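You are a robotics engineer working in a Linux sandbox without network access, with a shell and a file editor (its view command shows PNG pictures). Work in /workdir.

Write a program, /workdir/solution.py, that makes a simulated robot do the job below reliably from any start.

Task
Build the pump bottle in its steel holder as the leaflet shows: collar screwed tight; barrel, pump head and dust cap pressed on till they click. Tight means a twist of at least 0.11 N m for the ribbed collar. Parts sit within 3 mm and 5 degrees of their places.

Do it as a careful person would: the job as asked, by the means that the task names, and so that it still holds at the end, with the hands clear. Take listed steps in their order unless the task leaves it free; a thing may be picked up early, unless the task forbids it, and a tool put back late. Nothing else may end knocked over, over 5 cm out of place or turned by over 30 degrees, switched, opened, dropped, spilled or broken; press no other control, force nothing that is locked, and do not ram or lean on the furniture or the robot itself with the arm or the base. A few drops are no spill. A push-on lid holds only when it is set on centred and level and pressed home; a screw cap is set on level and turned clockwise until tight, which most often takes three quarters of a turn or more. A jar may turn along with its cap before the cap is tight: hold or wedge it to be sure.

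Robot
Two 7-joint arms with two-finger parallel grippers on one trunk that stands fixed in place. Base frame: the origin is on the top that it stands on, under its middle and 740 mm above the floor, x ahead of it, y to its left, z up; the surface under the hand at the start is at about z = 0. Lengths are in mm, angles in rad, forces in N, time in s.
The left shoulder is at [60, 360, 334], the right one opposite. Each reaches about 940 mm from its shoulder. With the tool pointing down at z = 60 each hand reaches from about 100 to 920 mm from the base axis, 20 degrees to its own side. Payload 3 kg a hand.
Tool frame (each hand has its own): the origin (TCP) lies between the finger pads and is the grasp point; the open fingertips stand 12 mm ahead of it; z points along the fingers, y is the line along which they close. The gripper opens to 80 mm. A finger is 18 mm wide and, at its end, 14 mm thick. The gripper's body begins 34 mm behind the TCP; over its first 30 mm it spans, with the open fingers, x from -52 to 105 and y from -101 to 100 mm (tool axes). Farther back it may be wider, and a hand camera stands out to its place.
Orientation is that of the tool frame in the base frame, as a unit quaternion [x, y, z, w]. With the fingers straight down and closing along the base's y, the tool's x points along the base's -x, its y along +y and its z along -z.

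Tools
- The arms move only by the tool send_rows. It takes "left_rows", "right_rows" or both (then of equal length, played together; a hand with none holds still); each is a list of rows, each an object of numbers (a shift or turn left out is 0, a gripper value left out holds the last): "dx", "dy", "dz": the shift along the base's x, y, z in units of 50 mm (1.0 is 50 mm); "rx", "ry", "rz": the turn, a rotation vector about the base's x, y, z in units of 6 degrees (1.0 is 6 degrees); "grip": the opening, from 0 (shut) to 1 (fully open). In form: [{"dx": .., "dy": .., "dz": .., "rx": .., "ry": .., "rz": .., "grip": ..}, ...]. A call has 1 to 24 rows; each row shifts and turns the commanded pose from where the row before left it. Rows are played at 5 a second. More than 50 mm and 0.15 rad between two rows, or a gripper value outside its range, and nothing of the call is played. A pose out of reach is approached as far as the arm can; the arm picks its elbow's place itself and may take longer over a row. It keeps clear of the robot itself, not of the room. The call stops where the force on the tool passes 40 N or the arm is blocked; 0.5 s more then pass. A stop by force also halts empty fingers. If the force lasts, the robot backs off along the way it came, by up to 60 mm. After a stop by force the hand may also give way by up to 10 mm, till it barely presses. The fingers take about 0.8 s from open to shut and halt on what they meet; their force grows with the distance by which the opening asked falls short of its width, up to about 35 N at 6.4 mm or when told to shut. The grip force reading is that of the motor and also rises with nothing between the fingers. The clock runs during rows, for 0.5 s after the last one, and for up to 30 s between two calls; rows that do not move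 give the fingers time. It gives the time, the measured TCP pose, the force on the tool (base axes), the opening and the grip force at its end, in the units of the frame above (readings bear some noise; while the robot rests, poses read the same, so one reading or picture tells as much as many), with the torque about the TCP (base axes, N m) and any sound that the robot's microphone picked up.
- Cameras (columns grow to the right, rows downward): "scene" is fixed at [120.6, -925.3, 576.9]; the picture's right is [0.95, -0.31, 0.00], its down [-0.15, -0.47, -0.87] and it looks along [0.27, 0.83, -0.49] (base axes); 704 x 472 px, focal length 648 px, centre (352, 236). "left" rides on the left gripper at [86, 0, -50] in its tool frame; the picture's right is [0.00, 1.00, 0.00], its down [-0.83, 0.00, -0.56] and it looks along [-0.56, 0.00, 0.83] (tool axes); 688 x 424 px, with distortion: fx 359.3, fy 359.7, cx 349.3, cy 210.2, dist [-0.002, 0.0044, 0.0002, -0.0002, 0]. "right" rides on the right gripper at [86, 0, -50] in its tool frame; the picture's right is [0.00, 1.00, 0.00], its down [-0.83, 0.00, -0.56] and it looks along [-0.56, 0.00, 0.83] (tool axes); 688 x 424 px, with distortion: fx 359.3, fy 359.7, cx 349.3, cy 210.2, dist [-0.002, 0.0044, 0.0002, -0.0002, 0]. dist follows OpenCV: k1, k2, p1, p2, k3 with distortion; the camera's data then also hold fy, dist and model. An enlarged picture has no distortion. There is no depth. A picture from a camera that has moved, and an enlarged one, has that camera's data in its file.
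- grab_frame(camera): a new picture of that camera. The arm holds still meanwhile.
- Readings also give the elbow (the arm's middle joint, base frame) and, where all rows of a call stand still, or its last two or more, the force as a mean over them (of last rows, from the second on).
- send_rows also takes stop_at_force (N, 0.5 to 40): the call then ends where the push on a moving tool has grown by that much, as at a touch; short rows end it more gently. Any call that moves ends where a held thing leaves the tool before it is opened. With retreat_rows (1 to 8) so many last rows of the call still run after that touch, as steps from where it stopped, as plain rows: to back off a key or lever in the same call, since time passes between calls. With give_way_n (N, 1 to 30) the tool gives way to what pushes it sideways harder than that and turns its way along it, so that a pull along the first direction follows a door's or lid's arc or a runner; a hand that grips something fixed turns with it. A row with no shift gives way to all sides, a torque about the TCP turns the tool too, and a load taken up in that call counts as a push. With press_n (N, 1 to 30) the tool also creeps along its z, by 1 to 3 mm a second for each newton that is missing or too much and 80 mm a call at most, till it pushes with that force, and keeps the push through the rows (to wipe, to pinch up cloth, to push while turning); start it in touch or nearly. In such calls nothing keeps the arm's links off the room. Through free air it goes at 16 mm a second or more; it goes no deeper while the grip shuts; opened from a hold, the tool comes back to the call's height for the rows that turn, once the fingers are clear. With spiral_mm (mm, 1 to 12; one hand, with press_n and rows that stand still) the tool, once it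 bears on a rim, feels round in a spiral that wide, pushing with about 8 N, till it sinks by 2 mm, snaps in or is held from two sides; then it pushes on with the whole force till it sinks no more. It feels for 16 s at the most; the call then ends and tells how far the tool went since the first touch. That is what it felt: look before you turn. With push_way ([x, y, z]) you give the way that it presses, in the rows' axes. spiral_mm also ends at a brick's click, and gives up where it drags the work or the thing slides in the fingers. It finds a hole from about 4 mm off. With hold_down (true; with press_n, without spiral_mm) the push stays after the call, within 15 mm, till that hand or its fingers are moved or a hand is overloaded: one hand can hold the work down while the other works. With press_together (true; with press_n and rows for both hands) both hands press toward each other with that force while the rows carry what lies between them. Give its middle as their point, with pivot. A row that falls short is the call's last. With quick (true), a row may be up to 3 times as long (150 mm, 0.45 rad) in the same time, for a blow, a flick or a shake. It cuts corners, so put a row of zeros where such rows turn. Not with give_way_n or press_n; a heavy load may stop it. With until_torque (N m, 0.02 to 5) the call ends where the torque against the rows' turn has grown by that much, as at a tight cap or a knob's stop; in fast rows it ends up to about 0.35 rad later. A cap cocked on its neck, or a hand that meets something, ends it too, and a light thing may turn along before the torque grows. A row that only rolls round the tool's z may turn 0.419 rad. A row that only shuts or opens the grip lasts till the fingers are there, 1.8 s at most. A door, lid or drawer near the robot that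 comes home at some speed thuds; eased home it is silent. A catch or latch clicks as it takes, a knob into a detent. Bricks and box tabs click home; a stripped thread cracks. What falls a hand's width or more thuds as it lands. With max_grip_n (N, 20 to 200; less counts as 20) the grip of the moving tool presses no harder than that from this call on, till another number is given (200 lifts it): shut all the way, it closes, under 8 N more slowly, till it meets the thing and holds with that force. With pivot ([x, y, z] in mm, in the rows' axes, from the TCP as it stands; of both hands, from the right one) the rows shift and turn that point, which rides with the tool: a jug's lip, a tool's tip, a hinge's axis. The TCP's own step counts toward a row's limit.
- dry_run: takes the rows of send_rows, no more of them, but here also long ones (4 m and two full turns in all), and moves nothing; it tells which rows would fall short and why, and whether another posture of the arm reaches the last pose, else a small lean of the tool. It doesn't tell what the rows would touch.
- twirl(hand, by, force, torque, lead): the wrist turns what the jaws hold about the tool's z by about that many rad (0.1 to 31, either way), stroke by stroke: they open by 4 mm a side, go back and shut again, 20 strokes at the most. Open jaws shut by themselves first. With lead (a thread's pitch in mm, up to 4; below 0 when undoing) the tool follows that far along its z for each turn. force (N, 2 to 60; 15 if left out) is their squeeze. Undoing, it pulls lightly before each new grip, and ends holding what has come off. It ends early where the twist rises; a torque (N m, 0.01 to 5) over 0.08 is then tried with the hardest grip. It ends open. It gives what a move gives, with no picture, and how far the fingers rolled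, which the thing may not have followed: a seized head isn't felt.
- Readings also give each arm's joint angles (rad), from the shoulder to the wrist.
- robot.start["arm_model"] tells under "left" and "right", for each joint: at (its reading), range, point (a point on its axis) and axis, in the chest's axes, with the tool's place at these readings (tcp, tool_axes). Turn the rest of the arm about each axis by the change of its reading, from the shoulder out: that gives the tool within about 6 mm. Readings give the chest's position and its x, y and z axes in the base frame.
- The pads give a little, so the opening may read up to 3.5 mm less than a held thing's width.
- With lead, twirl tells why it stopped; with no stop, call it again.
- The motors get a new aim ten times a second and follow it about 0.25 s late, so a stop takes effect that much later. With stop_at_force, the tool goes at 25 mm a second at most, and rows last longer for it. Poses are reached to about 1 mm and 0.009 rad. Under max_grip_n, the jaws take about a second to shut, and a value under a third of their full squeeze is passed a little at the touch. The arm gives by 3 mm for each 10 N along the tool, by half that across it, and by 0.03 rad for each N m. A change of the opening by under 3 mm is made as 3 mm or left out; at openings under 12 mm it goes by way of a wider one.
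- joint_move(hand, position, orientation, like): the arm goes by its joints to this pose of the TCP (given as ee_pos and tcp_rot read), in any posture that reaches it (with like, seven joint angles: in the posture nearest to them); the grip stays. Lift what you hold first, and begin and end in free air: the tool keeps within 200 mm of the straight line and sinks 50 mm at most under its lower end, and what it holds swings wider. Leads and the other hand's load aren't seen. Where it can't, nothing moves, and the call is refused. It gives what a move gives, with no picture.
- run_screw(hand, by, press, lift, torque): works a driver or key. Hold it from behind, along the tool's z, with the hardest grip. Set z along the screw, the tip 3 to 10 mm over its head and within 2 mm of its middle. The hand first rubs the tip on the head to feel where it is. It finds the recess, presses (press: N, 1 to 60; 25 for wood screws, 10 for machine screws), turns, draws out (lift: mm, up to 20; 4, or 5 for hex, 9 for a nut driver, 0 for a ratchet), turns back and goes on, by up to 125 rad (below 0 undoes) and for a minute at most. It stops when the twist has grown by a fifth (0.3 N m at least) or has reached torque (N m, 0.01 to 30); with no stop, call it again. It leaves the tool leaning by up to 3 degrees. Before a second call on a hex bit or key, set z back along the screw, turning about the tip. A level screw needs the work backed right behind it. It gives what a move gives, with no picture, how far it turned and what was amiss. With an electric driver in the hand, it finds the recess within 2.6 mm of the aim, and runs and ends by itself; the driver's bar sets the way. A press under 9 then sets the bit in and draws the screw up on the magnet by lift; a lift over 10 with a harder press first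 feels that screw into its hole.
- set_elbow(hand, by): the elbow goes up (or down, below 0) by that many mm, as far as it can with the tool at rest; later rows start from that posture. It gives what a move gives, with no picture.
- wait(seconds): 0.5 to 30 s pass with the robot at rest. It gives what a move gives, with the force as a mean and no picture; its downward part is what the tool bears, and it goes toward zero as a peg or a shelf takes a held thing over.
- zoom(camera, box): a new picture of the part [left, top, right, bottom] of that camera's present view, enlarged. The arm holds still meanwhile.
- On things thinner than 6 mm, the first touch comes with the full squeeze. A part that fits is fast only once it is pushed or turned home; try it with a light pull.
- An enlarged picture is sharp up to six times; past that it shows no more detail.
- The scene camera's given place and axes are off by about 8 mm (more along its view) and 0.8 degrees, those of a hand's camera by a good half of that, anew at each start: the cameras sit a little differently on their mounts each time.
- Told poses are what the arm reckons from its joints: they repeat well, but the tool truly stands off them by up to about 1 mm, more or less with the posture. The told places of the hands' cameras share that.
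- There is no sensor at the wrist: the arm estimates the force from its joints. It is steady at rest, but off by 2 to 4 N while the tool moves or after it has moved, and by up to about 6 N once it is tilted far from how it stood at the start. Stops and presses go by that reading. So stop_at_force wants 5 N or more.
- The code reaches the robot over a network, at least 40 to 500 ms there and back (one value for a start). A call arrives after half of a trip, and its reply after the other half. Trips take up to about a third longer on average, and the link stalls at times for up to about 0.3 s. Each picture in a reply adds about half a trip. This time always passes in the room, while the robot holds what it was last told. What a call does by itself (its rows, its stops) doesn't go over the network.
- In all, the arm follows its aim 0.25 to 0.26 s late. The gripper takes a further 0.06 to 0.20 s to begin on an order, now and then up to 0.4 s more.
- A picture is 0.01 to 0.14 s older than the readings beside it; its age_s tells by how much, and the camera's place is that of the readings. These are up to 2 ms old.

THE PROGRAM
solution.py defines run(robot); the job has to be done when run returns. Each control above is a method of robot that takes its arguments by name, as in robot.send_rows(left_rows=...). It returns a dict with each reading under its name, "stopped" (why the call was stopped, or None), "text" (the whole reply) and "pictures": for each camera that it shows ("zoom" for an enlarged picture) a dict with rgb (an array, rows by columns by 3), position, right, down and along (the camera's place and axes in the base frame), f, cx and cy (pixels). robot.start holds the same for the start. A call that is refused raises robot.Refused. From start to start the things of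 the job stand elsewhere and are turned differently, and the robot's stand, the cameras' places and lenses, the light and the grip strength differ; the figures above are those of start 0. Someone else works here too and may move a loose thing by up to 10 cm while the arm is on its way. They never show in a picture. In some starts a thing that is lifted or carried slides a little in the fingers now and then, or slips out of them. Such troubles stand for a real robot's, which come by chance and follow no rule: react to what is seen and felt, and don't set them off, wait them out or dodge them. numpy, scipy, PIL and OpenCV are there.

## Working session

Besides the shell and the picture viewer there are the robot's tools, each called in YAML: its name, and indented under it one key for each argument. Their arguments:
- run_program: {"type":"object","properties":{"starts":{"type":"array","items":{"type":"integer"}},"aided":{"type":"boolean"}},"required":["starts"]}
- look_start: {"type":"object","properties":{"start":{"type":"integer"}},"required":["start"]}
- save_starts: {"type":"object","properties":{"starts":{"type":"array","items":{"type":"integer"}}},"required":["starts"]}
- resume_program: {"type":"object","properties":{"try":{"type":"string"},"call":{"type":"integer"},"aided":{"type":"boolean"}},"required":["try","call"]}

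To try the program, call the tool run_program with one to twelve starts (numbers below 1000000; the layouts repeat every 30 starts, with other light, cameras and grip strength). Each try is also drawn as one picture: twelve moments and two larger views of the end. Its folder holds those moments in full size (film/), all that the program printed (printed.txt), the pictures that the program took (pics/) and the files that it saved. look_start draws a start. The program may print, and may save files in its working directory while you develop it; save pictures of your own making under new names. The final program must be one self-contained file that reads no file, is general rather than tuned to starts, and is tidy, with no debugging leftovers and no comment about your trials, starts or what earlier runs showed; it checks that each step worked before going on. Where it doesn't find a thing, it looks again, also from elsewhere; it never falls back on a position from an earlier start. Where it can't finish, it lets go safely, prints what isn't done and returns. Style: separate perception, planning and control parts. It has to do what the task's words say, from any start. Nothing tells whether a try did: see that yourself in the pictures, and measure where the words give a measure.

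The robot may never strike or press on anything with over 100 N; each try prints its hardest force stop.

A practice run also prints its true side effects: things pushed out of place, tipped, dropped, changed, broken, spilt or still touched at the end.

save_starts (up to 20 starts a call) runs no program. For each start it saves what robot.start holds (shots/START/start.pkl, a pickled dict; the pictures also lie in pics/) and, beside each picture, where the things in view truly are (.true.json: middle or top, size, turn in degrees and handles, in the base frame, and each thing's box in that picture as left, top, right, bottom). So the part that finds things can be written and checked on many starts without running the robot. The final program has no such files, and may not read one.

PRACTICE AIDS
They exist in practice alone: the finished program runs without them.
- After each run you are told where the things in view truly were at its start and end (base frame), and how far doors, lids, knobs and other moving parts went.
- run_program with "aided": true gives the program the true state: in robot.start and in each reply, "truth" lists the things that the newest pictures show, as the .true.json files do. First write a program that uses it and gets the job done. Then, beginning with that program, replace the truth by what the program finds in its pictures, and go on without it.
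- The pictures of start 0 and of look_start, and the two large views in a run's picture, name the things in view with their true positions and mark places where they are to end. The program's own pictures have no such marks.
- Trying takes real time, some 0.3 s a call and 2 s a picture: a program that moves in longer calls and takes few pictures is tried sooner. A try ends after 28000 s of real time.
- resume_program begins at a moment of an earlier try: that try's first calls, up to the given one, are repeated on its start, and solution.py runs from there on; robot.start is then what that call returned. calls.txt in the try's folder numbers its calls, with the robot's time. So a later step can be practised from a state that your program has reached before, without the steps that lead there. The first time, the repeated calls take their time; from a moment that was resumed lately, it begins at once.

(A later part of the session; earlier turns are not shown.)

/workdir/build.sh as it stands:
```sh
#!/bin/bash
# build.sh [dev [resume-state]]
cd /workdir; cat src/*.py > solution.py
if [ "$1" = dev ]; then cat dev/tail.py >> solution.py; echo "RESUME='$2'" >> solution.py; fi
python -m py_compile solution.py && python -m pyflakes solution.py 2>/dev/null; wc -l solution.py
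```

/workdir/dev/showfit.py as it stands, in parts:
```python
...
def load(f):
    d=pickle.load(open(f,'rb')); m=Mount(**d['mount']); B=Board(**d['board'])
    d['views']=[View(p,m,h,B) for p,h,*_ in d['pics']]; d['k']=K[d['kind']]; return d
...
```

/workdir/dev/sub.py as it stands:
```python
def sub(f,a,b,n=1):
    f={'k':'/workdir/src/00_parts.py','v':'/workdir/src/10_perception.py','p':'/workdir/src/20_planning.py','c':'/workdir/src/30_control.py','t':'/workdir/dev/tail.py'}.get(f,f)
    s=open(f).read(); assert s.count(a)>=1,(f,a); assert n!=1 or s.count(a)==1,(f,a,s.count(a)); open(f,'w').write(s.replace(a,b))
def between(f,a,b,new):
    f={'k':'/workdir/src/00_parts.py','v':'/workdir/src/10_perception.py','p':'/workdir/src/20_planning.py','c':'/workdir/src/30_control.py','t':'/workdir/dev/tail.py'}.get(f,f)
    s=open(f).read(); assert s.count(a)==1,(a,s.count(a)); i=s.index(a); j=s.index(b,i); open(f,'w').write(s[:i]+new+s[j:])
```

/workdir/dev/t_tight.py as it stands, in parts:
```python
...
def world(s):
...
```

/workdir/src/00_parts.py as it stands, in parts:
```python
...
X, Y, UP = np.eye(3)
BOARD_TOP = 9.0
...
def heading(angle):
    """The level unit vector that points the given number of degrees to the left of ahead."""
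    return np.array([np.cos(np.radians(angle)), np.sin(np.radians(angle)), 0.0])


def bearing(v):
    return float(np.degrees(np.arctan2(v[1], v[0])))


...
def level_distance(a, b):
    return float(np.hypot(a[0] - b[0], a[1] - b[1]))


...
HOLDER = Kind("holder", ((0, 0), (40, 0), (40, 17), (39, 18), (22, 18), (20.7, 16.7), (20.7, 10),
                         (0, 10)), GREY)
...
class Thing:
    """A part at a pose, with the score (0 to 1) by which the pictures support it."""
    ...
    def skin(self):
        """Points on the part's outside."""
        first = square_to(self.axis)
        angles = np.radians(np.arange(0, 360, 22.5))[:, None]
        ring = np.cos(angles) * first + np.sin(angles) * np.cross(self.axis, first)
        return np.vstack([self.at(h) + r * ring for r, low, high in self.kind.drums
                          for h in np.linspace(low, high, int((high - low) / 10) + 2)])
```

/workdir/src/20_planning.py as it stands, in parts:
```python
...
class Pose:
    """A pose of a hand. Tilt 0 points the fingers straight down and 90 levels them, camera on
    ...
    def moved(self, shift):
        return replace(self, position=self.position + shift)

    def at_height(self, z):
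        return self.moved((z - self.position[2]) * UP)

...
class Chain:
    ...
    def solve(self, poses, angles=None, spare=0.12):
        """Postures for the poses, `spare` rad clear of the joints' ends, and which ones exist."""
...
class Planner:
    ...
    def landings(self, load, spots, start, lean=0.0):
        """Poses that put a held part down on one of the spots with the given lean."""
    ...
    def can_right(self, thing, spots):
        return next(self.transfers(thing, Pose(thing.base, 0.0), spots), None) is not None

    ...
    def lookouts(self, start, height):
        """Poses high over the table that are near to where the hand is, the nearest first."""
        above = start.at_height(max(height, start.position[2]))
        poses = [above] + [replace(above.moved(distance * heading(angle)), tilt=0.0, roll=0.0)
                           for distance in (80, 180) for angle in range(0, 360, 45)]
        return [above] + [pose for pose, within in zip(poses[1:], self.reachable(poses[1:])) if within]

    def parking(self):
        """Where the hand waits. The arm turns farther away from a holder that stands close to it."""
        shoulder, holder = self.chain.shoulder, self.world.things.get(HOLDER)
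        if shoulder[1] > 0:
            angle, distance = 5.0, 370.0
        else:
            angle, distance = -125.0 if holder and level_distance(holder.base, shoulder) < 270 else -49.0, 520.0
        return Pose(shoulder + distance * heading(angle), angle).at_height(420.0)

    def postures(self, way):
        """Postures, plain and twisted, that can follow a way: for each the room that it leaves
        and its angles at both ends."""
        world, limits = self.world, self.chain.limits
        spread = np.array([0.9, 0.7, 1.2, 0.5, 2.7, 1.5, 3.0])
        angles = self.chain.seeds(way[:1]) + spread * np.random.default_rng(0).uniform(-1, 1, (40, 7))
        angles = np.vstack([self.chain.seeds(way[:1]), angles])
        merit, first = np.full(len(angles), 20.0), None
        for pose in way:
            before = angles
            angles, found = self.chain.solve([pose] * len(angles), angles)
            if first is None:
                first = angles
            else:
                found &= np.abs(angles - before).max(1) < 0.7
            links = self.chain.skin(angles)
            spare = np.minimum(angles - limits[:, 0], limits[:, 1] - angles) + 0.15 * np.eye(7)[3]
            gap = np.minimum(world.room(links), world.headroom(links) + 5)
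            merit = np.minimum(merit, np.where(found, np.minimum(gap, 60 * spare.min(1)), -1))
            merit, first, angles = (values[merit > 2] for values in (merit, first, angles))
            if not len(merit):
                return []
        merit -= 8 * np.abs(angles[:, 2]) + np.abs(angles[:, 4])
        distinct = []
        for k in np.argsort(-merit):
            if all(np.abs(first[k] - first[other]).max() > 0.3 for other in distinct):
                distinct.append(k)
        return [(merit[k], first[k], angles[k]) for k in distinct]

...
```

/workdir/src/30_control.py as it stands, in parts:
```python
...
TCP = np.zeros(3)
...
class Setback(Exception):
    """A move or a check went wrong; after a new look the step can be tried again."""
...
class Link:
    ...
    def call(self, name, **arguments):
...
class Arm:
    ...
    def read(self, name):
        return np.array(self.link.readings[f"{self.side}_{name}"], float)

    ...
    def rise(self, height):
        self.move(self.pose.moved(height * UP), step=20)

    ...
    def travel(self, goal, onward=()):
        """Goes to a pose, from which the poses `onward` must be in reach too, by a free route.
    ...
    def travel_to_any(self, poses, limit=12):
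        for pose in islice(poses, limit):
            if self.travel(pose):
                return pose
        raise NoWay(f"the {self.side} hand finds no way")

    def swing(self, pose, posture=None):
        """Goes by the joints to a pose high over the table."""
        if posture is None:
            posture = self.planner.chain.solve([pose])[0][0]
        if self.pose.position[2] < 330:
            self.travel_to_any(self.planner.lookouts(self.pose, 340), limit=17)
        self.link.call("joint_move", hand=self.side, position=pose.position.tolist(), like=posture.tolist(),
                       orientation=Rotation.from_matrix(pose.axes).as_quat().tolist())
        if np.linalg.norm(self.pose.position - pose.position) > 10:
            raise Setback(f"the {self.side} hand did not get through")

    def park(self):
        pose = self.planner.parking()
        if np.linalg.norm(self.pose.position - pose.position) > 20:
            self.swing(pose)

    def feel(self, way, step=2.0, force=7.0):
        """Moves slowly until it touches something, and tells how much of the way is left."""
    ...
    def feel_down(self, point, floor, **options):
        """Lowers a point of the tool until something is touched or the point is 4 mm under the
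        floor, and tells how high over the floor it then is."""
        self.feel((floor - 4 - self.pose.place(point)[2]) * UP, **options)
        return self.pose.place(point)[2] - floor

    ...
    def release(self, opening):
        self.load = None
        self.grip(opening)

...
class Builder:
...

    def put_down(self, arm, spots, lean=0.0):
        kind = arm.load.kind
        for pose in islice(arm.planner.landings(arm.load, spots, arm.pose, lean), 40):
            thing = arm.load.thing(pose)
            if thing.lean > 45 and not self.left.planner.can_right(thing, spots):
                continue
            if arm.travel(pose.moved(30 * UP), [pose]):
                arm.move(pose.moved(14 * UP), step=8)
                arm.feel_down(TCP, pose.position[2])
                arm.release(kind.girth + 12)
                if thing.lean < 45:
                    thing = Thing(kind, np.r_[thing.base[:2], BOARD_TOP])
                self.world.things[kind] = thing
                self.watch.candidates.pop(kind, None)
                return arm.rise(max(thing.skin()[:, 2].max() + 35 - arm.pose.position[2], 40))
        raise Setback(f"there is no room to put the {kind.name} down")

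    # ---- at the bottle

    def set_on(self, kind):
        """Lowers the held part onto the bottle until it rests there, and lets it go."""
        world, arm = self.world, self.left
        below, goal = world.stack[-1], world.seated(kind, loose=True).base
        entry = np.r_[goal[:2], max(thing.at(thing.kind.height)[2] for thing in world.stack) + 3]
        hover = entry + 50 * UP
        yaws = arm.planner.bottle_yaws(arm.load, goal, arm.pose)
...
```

```bash
cd /workdir; python - <<'E'
exec(open('dev/sub.py').read())
between('c',"    def put_down(self, arm, spots, lean=0.0):","    # ---- at the bottle","""    def put_down(self, arm, spots, lean=0.0):
        \"\"\"Puts the held part on one of the spots; where it meets something early, on another one.\"\"\"
        kind, retries = arm.load.kind, 2
        for spot in spots:
            poses = (pose for pose in islice(arm.planner.landings(arm.load, [spot], arm.pose, lean), 6)
                     if abs(lean) < 45 or self.left.planner.can_right(arm.load.thing(pose), spots))
            pose = next((pose for pose in poses if arm.travel(pose.moved(50 * UP), [pose])), None)
            if pose is None:
                continue
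            arm.feel(pose.moved(9 * UP).position - arm.pose.position, step=5.0, force=9.0)
            if arm.feel_down(TCP, pose.position[2]) > 12 and retries:
                retries -= 1
                arm.rise(40)
                continue
            thing = arm.load.thing(pose)
            arm.release(kind.girth + 12)
            self.world.things[kind] = thing if thing.lean > 45 else Thing(kind, np.r_[thing.base[:2], BOARD_TOP])
            self.watch.candidates.pop(kind, None)
            return arm.rise(max(thing.skin()[:, 2].max() + 35 - arm.pose.position[2], 40))
        raise Setback(f"there is no room to put the {kind.name} down")

""")
between('p',"    def parking(self):","    def postures(","""    def aside(self, angle):
        \"\"\"A high pose at the arm's own side of the table, at a bearing from its shoulder.\"\"\"
        return Pose(self.chain.shoulder + 520 * heading(angle), angle).at_height(420.0)

    def parking(self):
        \"\"\"Where the hand waits. The arm turns farther away from a holder that stands close to it.\"\"\"
        shoulder, holder = self.chain.shoulder, self.world.things.get(HOLDER)
        if shoulder[1] > 0:
            return Pose(shoulder + 370 * X, 10.0).at_height(420.0)
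        crowded = holder is not None and level_distance(holder.base, shoulder) < 270
        return self.aside(-125.0 if crowded else -49.0)

    def detour(self, start, goal):
        \"\"\"The poses by which the hand has to go round its own shoulder.\"\"\"
        angles = [bearing(pose.position - self.chain.shoulder) for pose in (start, goal)]
        return [self.aside(-49.0)] if min(angles) < -100 and np.ptp(angles) > 85 else []

""")
between('c',"        if posture is None:\n            posture = self.planner.chain","    def park(self):","""        if self.pose.position[2] < 330:
            self.travel_to_any(self.planner.lookouts(self.pose, 340), limit=17)
        for via in self.planner.detour(self.pose, pose):
            self.swing(via)
        if posture is None:
            posture = self.planner.chain.solve([pose])[0][0]
        self.link.call("joint_move", hand=self.side, position=pose.position.tolist(), like=posture.tolist(),
                       orientation=Rotation.from_matrix(pose.axes).as_quat().tolist())
        if np.linalg.norm(self.pose.position - pose.position) > 10:
            raise Setback(f"the {self.side} hand did not get through")

""")
E
./build.sh dev; free -m
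```

```text
2018 solution.py
               total        used        free      shared  buff/cache   available
Mem:            3984         342        3413          13         452        3642
Swap:              0           0           0
```

run_program:
  starts: [2,16,12,5,82,7,18,9]
  aided: true

```text
start 2: the program ran to its end; ended at 664 s after 492 calls; force stops 0; side effects: none; picture: runs/031_start2/film.png
truly, at the start (base frame, mm): steel bottle holder middle [323.0, -107.0, 18.0], turned 178.0 degrees; bottle foot middle [375.0, 6.0, 24.0], turned -111.0 degrees; piston middle [246.0, 28.0, 14.0], turned -123.0 degrees; pump middle [368.0, -278.0, 32.0], turned 100.0 degrees; frosted barrel middle [488.0, -112.0, 29.0], turned 177.0 degrees; ribbed collar middle [296.0, -315.0, 21.0], turned -101.0 degrees; pump head middle [500.0, -245.0, 22.0], turned 75.0 degrees; dust cap middle [375.0, -210.0, 27.0], turned 13.0 degrees; pump bottle leaflet middle [629.0, -120.0, 133.0], turned -90.0 degrees; pump kit board middle [387.0, -120.0, 12.0], turned -90.0 degrees
truly, at the end (base frame, mm): steel bottle holder middle [323.0, -108.0, 18.0], turned 178.0 degrees; bottle foot middle [324.0, -108.0, 34.0], turned -144.0 degrees; piston middle [324.0, -108.0, 50.0], turned -161.0 degrees; pump middle [323.0, -108.0, 130.0], turned 66.0 degrees; frosted barrel middle [324.0, -108.0, 82.0], turned 21.0 degrees; ribbed collar middle [324.0, -108.0, 127.0], turned 45.0 degrees; pump head middle [325.0, -109.0, 150.0], turned 75.0 degrees; dust cap middle [324.0, -108.0, 152.0], turned 13.0 degrees
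The bottle is built.
end call 492 clock 663.8 real 981 think 130 rss 347

start 16: the program ran to its end; ended at 548 s after 598 calls; force stops 0; side effects: none; picture: runs/031_start16/film.png
truly, at the start (base frame, mm): steel bottle holder middle [180.0, -223.0, 18.0], turned 170.0 degrees; bottle foot middle [275.0, -169.0, 24.0], turned -65.0 degrees; piston middle [157.0, -60.0, 16.0], turned -42.0 degrees; pump middle [222.0, -144.0, 32.0], turned -74.0 degrees; frosted barrel middle [341.0, -132.0, 29.0], turned 176.0 degrees; ribbed collar middle [264.0, -241.0, 21.0], turned -104.0 degrees; pump head middle [402.0, -15.0, 22.0], turned -55.0 degrees; dust cap middle [356.0, -269.0, 27.0], turned -52.0 degrees; pump bottle leaflet middle [534.0, -53.0, 133.0], turned -89.0 degrees; pump kit board middle [287.0, -70.0, 12.0], turned -90.0 degrees
truly, at the end (base frame, mm): steel bottle holder middle [180.0, -224.0, 18.0], turned 170.0 degrees; bottle foot middle [180.0, -224.0, 34.0], turned -90.0 degrees; piston middle [180.0, -224.0, 50.0], turned -33.0 degrees; pump middle [179.0, -224.0, 130.0], turned -102.0 degrees; frosted barrel middle [180.0, -224.0, 82.0], turned -37.0 degrees; ribbed collar middle [180.0, -224.0, 127.0], turned 118.0 degrees; pump head middle [402.0, -15.0, 22.0], turned -55.0 degrees; dust cap middle [356.0, -269.0, 27.0], turned -52.0 degrees; pump kit board middle [287.0, -70.0, 12.0], turned -90.0 degrees; pump bottle leaflet middle [534.0, -53.0, 133.0], turned -89.0 degrees
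Setback: the left hand did not get through: None.
Setback: the left hand finds no way.
Setback: the left hand finds no way.
Setback: the left hand finds no way.
Setback: the left hand finds no way.
Setback: the left hand finds no way.
Setback: the left hand finds no way.
Setback: the left hand finds no way.
Not done: the collar is not in place; the head is not in place; the cap is not in place.
end call 598 clock 542.9 real 842 think 157 rss 348

start 12: the program ran to its end; ended at 1310 s after 1178 calls; force stops 0; side effects: none; picture: runs/031_start12/film.png
truly, at the start (base frame, mm): steel bottle holder middle [272.0, -275.0, 18.0], turned -40.0 degrees; bottle foot middle [427.0, -63.0, 24.0], turned 114.0 degrees; piston middle [295.0, 6.0, 16.0], turned 28.0 degrees; pump middle [247.0, -429.0, 32.0], turned 20.0 degrees; frosted barrel middle [363.0, -158.0, 29.0], turned -174.0 degrees; ribbed collar middle [314.0, -445.0, 21.0], turned 43.0 degrees; pump head middle [384.0, -336.0, 22.0], turned -173.0 degrees; dust cap middle [399.0, -456.0, 27.0], turned -23.0 degrees; pump bottle leaflet middle [579.0, -270.0, 133.0], turned -90.0 degrees; pump kit board middle [337.0, -270.0, 12.0], turned -90.0 degrees
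truly, at the end (base frame, mm): steel bottle holder middle [272.0, -275.0, 18.0], turned -40.0 degrees; bottle foot middle [272.0, -276.0, 34.0], turned 115.0 degrees; piston middle [272.0, -276.0, 50.0], turned 30.0 degrees; pump middle [247.0, -429.0, 32.0], turned 20.0 degrees; frosted barrel middle [272.0, -276.0, 82.0], turned 92.0 degrees; ribbed collar middle [314.0, -445.0, 21.0], turned 43.0 degrees; pump head middle [384.0, -336.0, 22.0], turned -173.0 degrees; dust cap middle [399.0, -456.0, 27.0], turned -23.0 degrees
Setback: the barrel has moved.
Setback: the pump cannot be reached.
Setback: the left hand did not get through: stopped in row 12 (left hand): the arm was blocked (arm near the other arm); the commanded pose is now the measured one.
Setback: the pump cannot be reached.
Setback: the pump cannot be reached.
Setback: the pump cannot be reached.
Setback: the pump cannot be reached.
Setback: the pump cannot be reached.
Not done: the pump is not in place; the collar is not in place; the head is not in place; the cap is not in place.
end call 1178 clock 1310.0 real 1250 think 300 rss 319

start 5: the program ran to its end; ended at 813 s after 530 calls; force stops 0; side effects: none; picture: runs/031_start5/film.png
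truly, at the start (base frame, mm): steel bottle holder middle [278.0, -15.0, 18.0], turned -180.0 degrees; bottle foot middle [249.0, -168.0, 24.0], turned 82.0 degrees; piston middle [171.0, -23.0, 16.0], turned 6.0 degrees; pump middle [317.0, -278.0, 32.0], turned -85.0 degrees; frosted barrel middle [334.0, -138.0, 29.0], turned -56.0 degrees; ribbed collar middle [187.0, -119.0, 21.0], turned -89.0 degrees; pump head middle [379.0, 12.0, 22.0], turned 74.0 degrees; dust cap middle [379.0, -267.0, 27.0], turned 140.0 degrees; pump bottle leaflet middle [529.0, -70.0, 133.0], turned -90.0 degrees
truly, at the end (base frame, mm): steel bottle holder middle [277.0, -16.0, 18.0], turned -180.0 degrees; bottle foot middle [278.0, -16.0, 34.0], turned 50.0 degrees; piston middle [277.0, -16.0, 50.0], turned -25.0 degrees; pump middle [277.0, -17.0, 130.0], turned -117.0 degrees; frosted barrel middle [278.0, -16.0, 82.0], turned 34.0 degrees; ribbed collar middle [278.0, -16.0, 127.0], turned 60.0 degrees; pump head middle [279.0, -17.0, 149.0], turned 76.0 degrees; dust cap middle [278.0, -16.0, 151.0], turned 138.0 degrees
Setback: the barrel has left the fingers.
The bottle is built.
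end call 530 clock 812.7 real 1149 think 150 rss 360

start 82: the program ran to its end; ended at 817 s after 679 calls; force stops 0; side effects: none; picture: runs/031_start82/film.png
truly, at the start (base frame, mm): steel bottle holder middle [247.0, -120.0, 18.0], turned -90.0 degrees; bottle foot middle [227.0, 64.0, 24.0], turned 114.0 degrees; piston middle [162.0, -91.0, 16.0], turned 65.0 degrees; pump middle [279.0, -45.0, 32.0], turned -55.0 degrees; frosted barrel middle [337.0, 30.0, 54.0], turned -90.0 degrees; ribbed collar middle [214.0, -208.0, 21.0], turned 121.0 degrees; pump head middle [337.0, -33.0, 22.0], turned 131.0 degrees; dust cap middle [270.0, -318.0, 27.0], turned -117.0 degrees; pump bottle leaflet middle [529.0, -120.0, 133.0], turned -90.0 degrees; pump kit board middle [287.0, -120.0, 12.0], turned -90.0 degrees
truly, at the end (base frame, mm): steel bottle holder middle [247.0, -121.0, 18.0], turned -90.0 degrees; bottle foot middle [247.0, -121.0, 34.0], turned 81.0 degrees; piston middle [247.0, -122.0, 50.0], turned 26.0 degrees; pump middle [247.0, -122.0, 130.0], turned -78.0 degrees; frosted barrel middle [247.0, -121.0, 82.0], turned -121.0 degrees; ribbed collar middle [247.0, -121.0, 127.0], turned -113.0 degrees; pump head middle [248.0, -121.0, 149.0], turned 130.0 degrees; dust cap middle [247.0, -121.0, 151.0], turned -117.0 degrees
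Setback: the piston has left the fingers.
Setback: the pump is not where it was looked for.
Setback: the collar has left the fingers.
The bottle is built.
end call 679 clock 816.8 real 1122 think 169 rss 331

start 7: the program ran to its end; ended at 59 s after 189 calls; force stops 0; side effects: none; picture: runs/031_start7/film.png
truly, at the start (base frame, mm): steel bottle holder middle [289.0, -202.0, 18.0], turned 112.0 degrees; bottle foot middle [373.0, -100.0, 24.0], turned 7.0 degrees; piston middle [435.0, 114.0, 7.0], turned -125.0 degrees; pump middle [350.0, -363.0, 32.0], turned -169.0 degrees; frosted barrel middle [437.0, -70.0, 54.0], turned -90.0 degrees; ribbed collar middle [311.0, -422.0, 21.0], turned 63.0 degrees; pump head middle [461.0, -266.0, 22.0], turned 81.0 degrees; dust cap middle [289.0, -310.0, 27.0], turned 19.0 degrees; pump bottle leaflet middle [629.0, -220.0, 133.0], turned -90.0 degrees; pump kit board middle [387.0, -220.0, 12.0], turned -90.0 degrees
truly, at the end (base frame, mm): steel bottle holder middle [289.0, -202.0, 18.0], turned 112.0 degrees; bottle foot middle [373.0, -100.0, 24.0], turned 7.0 degrees; piston middle [435.0, 114.0, 7.0], turned -125.0 degrees; pump middle [350.0, -363.0, 32.0], turned -169.0 degrees; frosted barrel middle [437.0, -70.0, 54.0], turned -90.0 degrees; ribbed collar middle [311.0, -422.0, 21.0], turned 63.0 degrees; pump head middle [461.0, -266.0, 22.0], turned 81.0 degrees; dust cap middle [289.0, -310.0, 27.0], turned 19.0 degrees; pump kit board middle [387.0, -220.0, 12.0], turned -90.0 degrees; pump bottle leaflet middle [629.0, -220.0, 133.0], turned -90.0 degrees
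Setback: the left hand finds no way.
Setback: the left hand finds no way.
Setback: the left hand finds no way.
Setback: the left hand finds no way.
Setback: the left hand finds no way.
Setback: the left hand finds no way.
Setback: the left hand finds no way.
Not done: the foot is not in place; the piston is not in place; the barrel is not in place; the pump is not in place; the collar is not in place; the head is not in place; the cap is not in place.
end call 189 clock 56.9 real 89 think 44 rss 187

start 18: the program ran to its end; ended at 1118 s after 709 calls; force stops 0; side effects: none; picture: runs/031_start18/film.png
truly, at the start (base frame, mm): steel bottle holder middle [377.0, -140.0, 18.0], turned 73.0 degrees; bottle foot middle [327.0, -40.0, 24.0], turned -90.0 degrees; piston middle [248.0, -193.0, 15.0], turned -174.0 degrees; pump middle [291.0, 11.0, 32.0], turned 151.0 degrees; frosted barrel middle [412.0, -50.0, 29.0], turned 168.0 degrees; ribbed collar middle [352.0, -339.0, 21.0], turned -96.0 degrees; pump head middle [493.0, -18.0, 22.0], turned -26.0 degrees; dust cap middle [487.0, -348.0, 27.0], turned 82.0 degrees; pump bottle leaflet middle [629.0, -170.0, 133.0], turned -90.0 degrees; pump kit board middle [387.0, -170.0, 12.0], turned -90.0 degrees
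truly, at the end (base frame, mm): steel bottle holder middle [378.0, -141.0, 18.0], turned 72.0 degrees; bottle foot middle [378.0, -141.0, 34.0], turned -121.0 degrees; piston middle [378.0, -142.0, 50.0], turned 172.0 degrees; pump middle [378.0, -142.0, 130.0], turned 78.0 degrees; frosted barrel middle [378.0, -141.0, 82.0], turned -78.0 degrees; ribbed collar middle [378.0, -141.0, 127.0], turned 51.0 degrees; pump head middle [378.0, -144.0, 150.0], turned -8.0 degrees; dust cap middle [378.0, -141.0, 151.0], turned 85.0 degrees
Setback: the foot has moved.
Setback: the pump has left the fingers.
The bottle is built.
end call 709 clock 1118.1 real 1316 think 187 rss 351

start 9: the program ran to its end; ended at 1115 s after 1204 calls; force stops 0; side effects: none; picture: runs/031_start9/film.png
truly, at the start (base frame, mm): steel bottle holder middle [326.0, -225.0, 18.0], turned 144.0 degrees; bottle foot middle [313.0, -75.0, 24.0], turned 10.0 degrees; pump middle [283.0, -417.0, 32.0], turned 129.0 degrees; frosted barrel middle [402.0, -83.0, 29.0], turned -157.0 degrees; ribbed collar middle [366.0, -426.0, 21.0], turned -131.0 degrees; pump head middle [463.0, -218.0, 22.0], turned -47.0 degrees; dust cap middle [374.0, -317.0, 27.0], turned 13.0 degrees; pump bottle leaflet middle [635.0, -217.0, 133.0], turned -90.0 degrees; pump kit board middle [387.0, -220.0, 12.0], turned -90.0 degrees
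truly, at the end (base frame, mm): steel bottle holder middle [326.0, -225.0, 18.0], turned 144.0 degrees; bottle foot middle [326.0, -226.0, 34.0], turned 10.0 degrees; piston middle [326.0, -226.0, 50.0], turned 40.0 degrees; pump middle [283.0, -417.0, 32.0], turned 129.0 degrees; frosted barrel middle [327.0, -227.0, 83.0], turned 57.0 degrees; ribbed collar middle [366.0, -426.0, 21.0], turned -131.0 degrees; pump head middle [463.0, -218.0, 22.0], turned -47.0 degrees; dust cap middle [374.0, -317.0, 27.0], turned 13.0 degrees
Setback: the pump cannot be reached.
Setback: the pump cannot be reached.
Setback: the pump cannot be reached.
Setback: the pump cannot be reached.
Setback: the pump cannot be reached.
Setback: the pump cannot be reached.
Setback: the pump cannot be reached.
Not done: the pump is not in place; the collar is not in place; the head is not in place; the cap is not in place.
end call 1204 clock 1115.2 real 1189 think 307 rss 348
```

```bash
cd /workdir; for s in 7; do cut -c1-360 runs/031_start$s/out.txt | head -5; sed -n 1,48p runs/031_start$s/log.txt | cut -c1-260; done
```

```text
   survey [ 0.34 -1.3   0.14] [-0.08 -0.16 -0.25] [-0.04  0.07] hol [ 288 -206   18] l0 s0.00 foo [ 372 -104   27] l4 s0.38 pis [432 108  13] l31 s0.58 col [ 311 -428   21] l3 s0.15 hea [ 458 -270   24] l5 s0.50 rin [ 310 -433   22] l36 s0.25 pum [ 349 -368   34] l2 s0.36 bar [438 -72  57] l3 s0.12 cap [ 288 -315   30] l3 s0.25
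Setback: the left hand finds no way.
   survey [ 0.34 -1.3   0.14] [-0.08 -0.16 -0.25] [-0.04  0.07] hol [ 288 -206   18] l0 s0.00 foo [ 372 -104   27] l4 s0.38 pis [432 108  13] l31 s0.58 col [ 311 -428   21] l3 s0.15 hea [ 458 -270   24] l5 s0.50 rin [ 310 -433   22] l36 s0.25 pum [ 349 -368   34] l2 s0.36 bar [438 -72  57] l3 s0.12 cap [ 288 -315   30] l3 s0.25
Setback: the left hand finds no way.
   survey [ 0.34 -1.3   0.14] [-0.08 -0.16 -0.25] [-0.04  0.07] hol [ 288 -206   18] l0 s0.00 foo [ 372 -104   27] l4 s0.38 pis [432 108  13] l31 s0.58 col [ 311 -428   21] l3 s0.15 hea [ 458 -270   24] l5 s0.50 rin [ 310 -433   22] l36 s0.25 pum [ 349 -368   34] l2 s0.36 bar [438 -72  57] l3 s0.12 cap [ 288 -315   30] l3 s0.25
1 1.1 0/1 send_rows left 1  [555.6  68.4 336.5] 0.1 0.0 0.0 [-0.6, 0.1, -0.6] 80.0  
2 1.8 0/0 send_rows right 1  [ 517.3 -388.8  310.1] -0.0 0.0 0.0 [0.2, -0.1, 0.3] 80.0  
3 1.8 0/0 dry_run right 3  [ 517.3 -388.8  310.1] -0.0 0.0 0.0 [0.2, -0.1, 0.3] 80.0  
4 2.9 0/1 send_rows right 2  [ 517.2 -388.7  340.8] -0.0 -0.1 0.0 [0.6, 0.2, 0.7] 80.0  
5 5.0 0/1 joint_move right 0  [ 401.1 -753.3  419.4] -49.0 0.2 -0.1 [0.5, -0.5, 1.4] 80.0  
6 5.8 0/0 send_rows left 1  [555.7  68.2 336.7] 0.1 0.0 0.0 [-0.7, -0.1, -0.4] 80.0  
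7 8.4 0/1 joint_move left 0  [ 330.6 -169.2  479.5] 0.1 25.0 0.1 [0.5, 1.6, 0.1] 80.0  
8 8.4 0/1 grab_frame left 0  [ 330.6 -169.2  479.5] 0.1 25.0 0.1 [0.5, 1.6, 0.1] 80.0  
9 8.4 0/0 dry_run left 3  [ 330.6 -169.2  479.5] 0.1 25.0 0.1 [0.5, 1.6, 0.1] 80.0  
10 11.2 0/1 send_rows left 6  [326.4 -78.1 317.4] -0.0 15.1 0.1 [-0.7, 1.4, -0.6] 80.0  
11 11.2 0/1 grab_frame left 0  [326.4 -78.1 317.4] -0.0 15.1 0.1 [-0.7, 1.4, -0.6] 80.0  
12 11.2 0/0 dry_run left 4  [326.4 -78.1 317.4] -0.0 15.1 0.1 [-0.7, 1.4, -0.6] 80.0  
13 15.1 0/2 send_rows left 8  [ 326.  -355.3  315.6] 0.1 14.8 -0.6 [-0.4, 0.4, -1.0] 80.0  
14 15.1 0/1 grab_frame left 0  [ 326.  -355.3  315.6] 0.1 14.8 -0.6 [-0.4, 0.4, -1.0] 80.0  
15 15.1 0/0 dry_run left 4  [ 326.  -355.3  315.6] 0.1 14.8 -0.6 [-0.4, 0.4, -1.0] 80.0  ['left hand would fall short:row 2, 3, 4 (row 2: joint 4 at its end (1 is at the shoulder); short by 30.0 mm and 0.332 rad; another posture of the arm reaches the last pos
16 15.1 0/0 dry_run left 4  [ 326.  -355.3  315.6] 0.1 14.8 -0.6 [-0.4, 0.4, -1.0] 80.0  ['left hand would fall short:row 1, 2 (row 1: the arm is stretched; short by 75.0 mm and 0.0 rad; another posture of the arm reaches the last pose)']
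17 15.1 0/0 dry_run left 5  [ 326.  -355.3  315.6] 0.1 14.8 -0.6 [-0.4, 0.4, -1.0] 80.0  ['left hand would fall short:row 2 (row 2: the arm is stretched; short by 65.0 mm and 0.541 rad; another posture of the arm reaches the last pose)']
18 15.1 0/0 dry_run left 5  [ 326.  -355.3  315.6] 0.1 14.8 -0.6 [-0.4, 0.4, -1.0] 80.0  ['left hand would fall short:row 1, 2, 3, 4 (row 1: the arm is stretched; short by 100.0 mm and 0.0 rad; another posture of the arm reaches the last pose)']
19 15.1 0/0 dry_run left 6  [ 326.  -355.3  315.6] 0.1 14.8 -0.6 [-0.4, 0.4, -1.0] 80.0  ['left hand would fall short:row 2 (row 2: the arm is stretched; short by 79.0 mm and 0.75 rad; another posture of the arm reaches the last pose)']
20 15.1 0/0 dry_run left 6  [ 326.  -355.3  315.6] 0.1 14.8 -0.6 [-0.4, 0.4, -1.0] 80.0  ['left hand would fall short:row 1, 2, 3 (row 1: the arm is stretched; short by 100.0 mm and 0.0 rad; another posture of the arm reaches the last pose)']
21 15.1 0/0 dry_run left 7  [ 326.  -355.3  315.6] 0.1 14.8 -0.6 [-0.4, 0.4, -1.0] 80.0  ['left hand would fall short:row 2, 3, 4, 5, 6, 7 (row 2: joint 4 at its end (1 is at the shoulder); short by 51.0 mm and 0.524 rad; another posture of the arm reaches the
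22 15.1 0/0 dry_run left 7  [ 326.  -355.3  315.6] 0.1 14.8 -0.6 [-0.4, 0.4, -1.0] 80.0  ['left hand would fall short:row 1, 2, 4, 5, 6, 7 (row 1: the arm is stretched; short by 100.0 mm and 0.0 rad; another posture of the arm reaches the last pose)']
23 15.1 0/0 dry_run left 6  [ 326.  -355.3  315.6] 0.1 14.8 -0.6 [-0.4, 0.4, -1.0] 80.0  ['left hand would fall short:row 2, 3, 4, 5, 6 (row 2: the arm is stretched; short by 42.0 mm and 0.663 rad; another posture of the arm reaches the last pose)']
24 15.1 0/0 dry_run left 6  [ 326.  -355.3  315.6] 0.1 14.8 -0.6 [-0.4, 0.4, -1.0] 80.0  ['left hand would fall short:row 1, 2, 3, 4, 5, 6 (row 1: the arm is stretched; short by 100.0 mm and 0.0 rad; another posture of the arm reaches the last pose)']
25 15.1 0/0 dry_run left 7  [ 326.  -355.3  315.6] 0.1 14.8 -0.6 [-0.4, 0.4, -1.0] 80.0  ['left hand would fall short:row 4, 5, 6, 7 (row 4: joint 7 at its end (1 is at the shoulder); short by 34.0 mm and 0.768 rad; another posture of the arm reaches the last 
26 15.1 0/0 dry_run left 7  [ 326.  -355.3  315.6] 0.1 14.8 -0.6 [-0.4, 0.4, -1.0] 80.0  ['left hand would fall short:row 1, 2, 3, 4, 5, 6, 7 (row 1: the arm is stretched; short by 100.0 mm and 0.0 rad; another posture of the arm reaches the last pose)']
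27 15.1 34/3 dry_run left 4  [ 326.  -355.3  315.6] 0.1 14.8 -0.6 [-0.4, 0.4, -1.0] 80.0  ['left hand would fall short:row 2, 3, 4 (row 2: joint 4 at its end (1 is at the shoulder); short by 102.0 mm and 0.105 rad; another posture of the arm reaches the last p
28 15.1 0/0 dry_run left 3  [ 326.  -355.3  315.6] 0.1 14.8 -0.6 [-0.4, 0.4, -1.0] 80.0  ['left hand would fall short:row 2, 3 (row 2: joint 4 at its end (1 is at the shoulder); short by 164.0 mm and 0.227 rad; another posture of the arm reaches the last pose)
29 15.1 0/0 dry_run left 4  [ 326.  -355.3  315.6] 0.1 14.8 -0.6 [-0.4, 0.4, -1.0] 80.0  ['left hand would fall short:row 2, 3, 4 (row 2: joint 4 at its end (1 is at the shoulder); short by 102.0 mm and 0.244 rad; another posture of the arm reaches the last po
30 15.1 0/0 dry_run left 3  [ 326.  -355.3  315.6] 0.1 14.8 -0.6 [-0.4, 0.4, -1.0] 80.0  ['left hand would fall short:row 2, 3 (row 2: joint 4 at its end (1 is at the shoulder); short by 159.0 mm and 0.541 rad; another posture of the arm reaches the last pose)
31 15.1 0/0 dry_run left 4  [ 326.  -355.3  315.6] 0.1 14.8 -0.6 [-0.4, 0.4, -1.0] 80.0  ['left hand would fall short:row 2, 3, 4 (row 2: joint 4 at its end (1 is at the shoulder); short by 103.0 mm and 0.244 rad; another posture of the arm reaches the last po
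32 15.1 0/0 dry_run left 3  [ 326.  -355.3  315.6] 0.1 14.8 -0.6 [-0.4, 0.4, -1.0] 80.0  ['left hand would fall short:row 2, 3 (row 2: joint 4 at its end (1 is at the shoulder); short by 167.0 mm and 0.524 rad; another posture of the arm reaches the last pose)
33 15.1 0/0 dry_run left 4  [ 326.  -355.3  315.6] 0.1 14.8 -0.6 [-0.4, 0.4, -1.0] 80.0  ['left hand would fall short:row 2, 3, 4 (row 2: joint 4 at its end (1 is at the shoulder); short by 100.0 mm and 0.105 rad; another posture of the arm reaches the last po
34 15.1 0/0 dry_run left 3  [ 326.  -355.3  315.6] 0.1 14.8 -0.6 [-0.4, 0.4, -1.0] 80.0  ['left hand would fall short:row 2, 3 (row 2: joint 4 at its end (1 is at the shoulder); short by 165.0 mm and 0.244 rad; another posture of the arm reaches the last pose)
35 15.1 0/0 dry_run left 4  [ 326.  -355.3  315.6] 0.1 14.8 -0.6 [-0.4, 0.4, -1.0] 80.0  ['left hand would fall short:row 2, 3, 4 (row 2: joint 4 at its end (1 is at the shoulder); short by 104.0 mm and 0.227 rad; another posture of the arm reaches the last po
36 15.1 0/0 dry_run left 3  [ 326.  -355.3  315.6] 0.1 14.8 -0.6 [-0.4, 0.4, -1.0] 80.0  ['left hand would fall short:row 2, 3 (row 2: joint 4 at its end (1 is at the shoulder); short by 168.0 mm and 0.471 rad; another posture of the arm reaches the last pose)
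37 15.1 0/0 dry_run left 4  [ 326.  -355.3  315.6] 0.1 14.8 -0.6 [-0.4, 0.4, -1.0] 80.0  ['left hand would fall short:row 2, 3, 4 (row 2: joint 4 at its end (1 is at the shoulder); short by 102.0 mm and 0.471 rad; another posture of the arm reaches the last po
38 15.1 0/0 dry_run left 4  [ 326.  -355.3  315.6] 0.1 14.8 -0.6 [-0.4, 0.4, -1.0] 80.0  ['left hand would fall short:row 2, 3, 4 (row 2: joint 4 at its end (1 is at the shoulder); short by 72.0 mm and 0.454 rad; another posture of the arm reaches the last pos
39 15.1 0/0 dry_run left 4  [ 326.  -355.3  315.6] 0.1 14.8 -0.6 [-0.4, 0.4, -1.0] 80.0  ['left hand would fall short:row 2, 3, 4 (row 2: joint 4 at its end (1 is at the shoulder); short by 97.0 mm and 0.035 rad; another posture of the arm reaches the last pos
40 15.1 0/0 dry_run left 3  [ 326.  -355.3  315.6] 0.1 14.8 -0.6 [-0.4, 0.4, -1.0] 80.0  ['left hand would fall short:row 2, 3 (row 2: joint 4 at its end (1 is at the shoulder); short by 154.0 mm and 0.087 rad; another posture of the arm reaches the last pose)
41 15.1 0/0 dry_run left 4  [ 326.  -355.3  315.6] 0.1 14.8 -0.6 [-0.4, 0.4, -1.0] 80.0  ['left hand would fall short:row 2, 3, 4 (row 2: joint 4 at its end (1 is at the shoulder); short by 102.0 mm and 0.436 rad; another posture of the arm reaches the last po
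42 15.1 0/0 dry_run left 4  [ 326.  -355.3  315.6] 0.1 14.8 -0.6 [-0.4, 0.4, -1.0] 80.0  ['left hand would fall short:row 2, 3, 4 (row 2: joint 4 at its end (1 is at the shoulder); short by 75.0 mm and 0.419 rad; another posture of the arm reaches the last pos
43 15.1 0/0 dry_run left 4  [ 326.  -355.3  315.6] 0.1 14.8 -0.6 [-0.4, 0.4, -1.0] 80.0  ['left hand would fall short:row 2, 3, 4 (row 2: joint 4 at its end (1 is at the shoulder); short by 95.0 mm and 0.244 rad; another posture of the arm reaches the last pos
44 15.1 0/0 dry_run left 3  [ 326.  -355.3  315.6] 0.1 14.8 -0.6 [-0.4, 0.4, -1.0] 80.0  ['left hand would fall short:row 2, 3 (row 2: joint 4 at its end (1 is at the shoulder); short by 147.0 mm and 0.541 rad; another posture of the arm reaches the last pose)
45 15.1 0/0 dry_run left 4  [ 326.  -355.3  315.6] 0.1 14.8 -0.6 [-0.4, 0.4, -1.0] 80.0  ['left hand would fall short:row 2, 3, 4 (row 2: joint 4 at its end (1 is at the shoulder); short by 98.0 mm and 0.314 rad; no clear posture reaches the last pose from her
46 15.1 0/0 dry_run left 3  [ 326.  -355.3  315.6] 0.1 14.8 -0.6 [-0.4, 0.4, -1.0] 80.0  ['left hand would fall short:row 2, 3 (row 2: joint 4 at its end (1 is at the shoulder); short by 151.0 mm and 0.681 rad; no clear posture reaches the last pose from here;
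47 15.1 0/0 dry_run left 4  [ 326.  -355.3  315.6] 0.1 14.8 -0.6 [-0.4, 0.4, -1.0] 80.0  ['left hand would fall short:row 2, 3, 4 (row 2: joint 4 at its end (1 is at the shoulder); short by 88.0 mm and 0.192 rad; another posture of the arm reaches the last pos
48 15.1 0/0 dry_run left 3  [ 326.  -355.3  315.6] 0.1 14.8 -0.6 [-0.4, 0.4, -1.0] 80.0  ['left hand would fall short:row 2, 3 (row 2: joint 4 at its end (1 is at the shoulder); short by 140.0 mm and 0.454 rad; another posture of the arm reaches the last pose)
```

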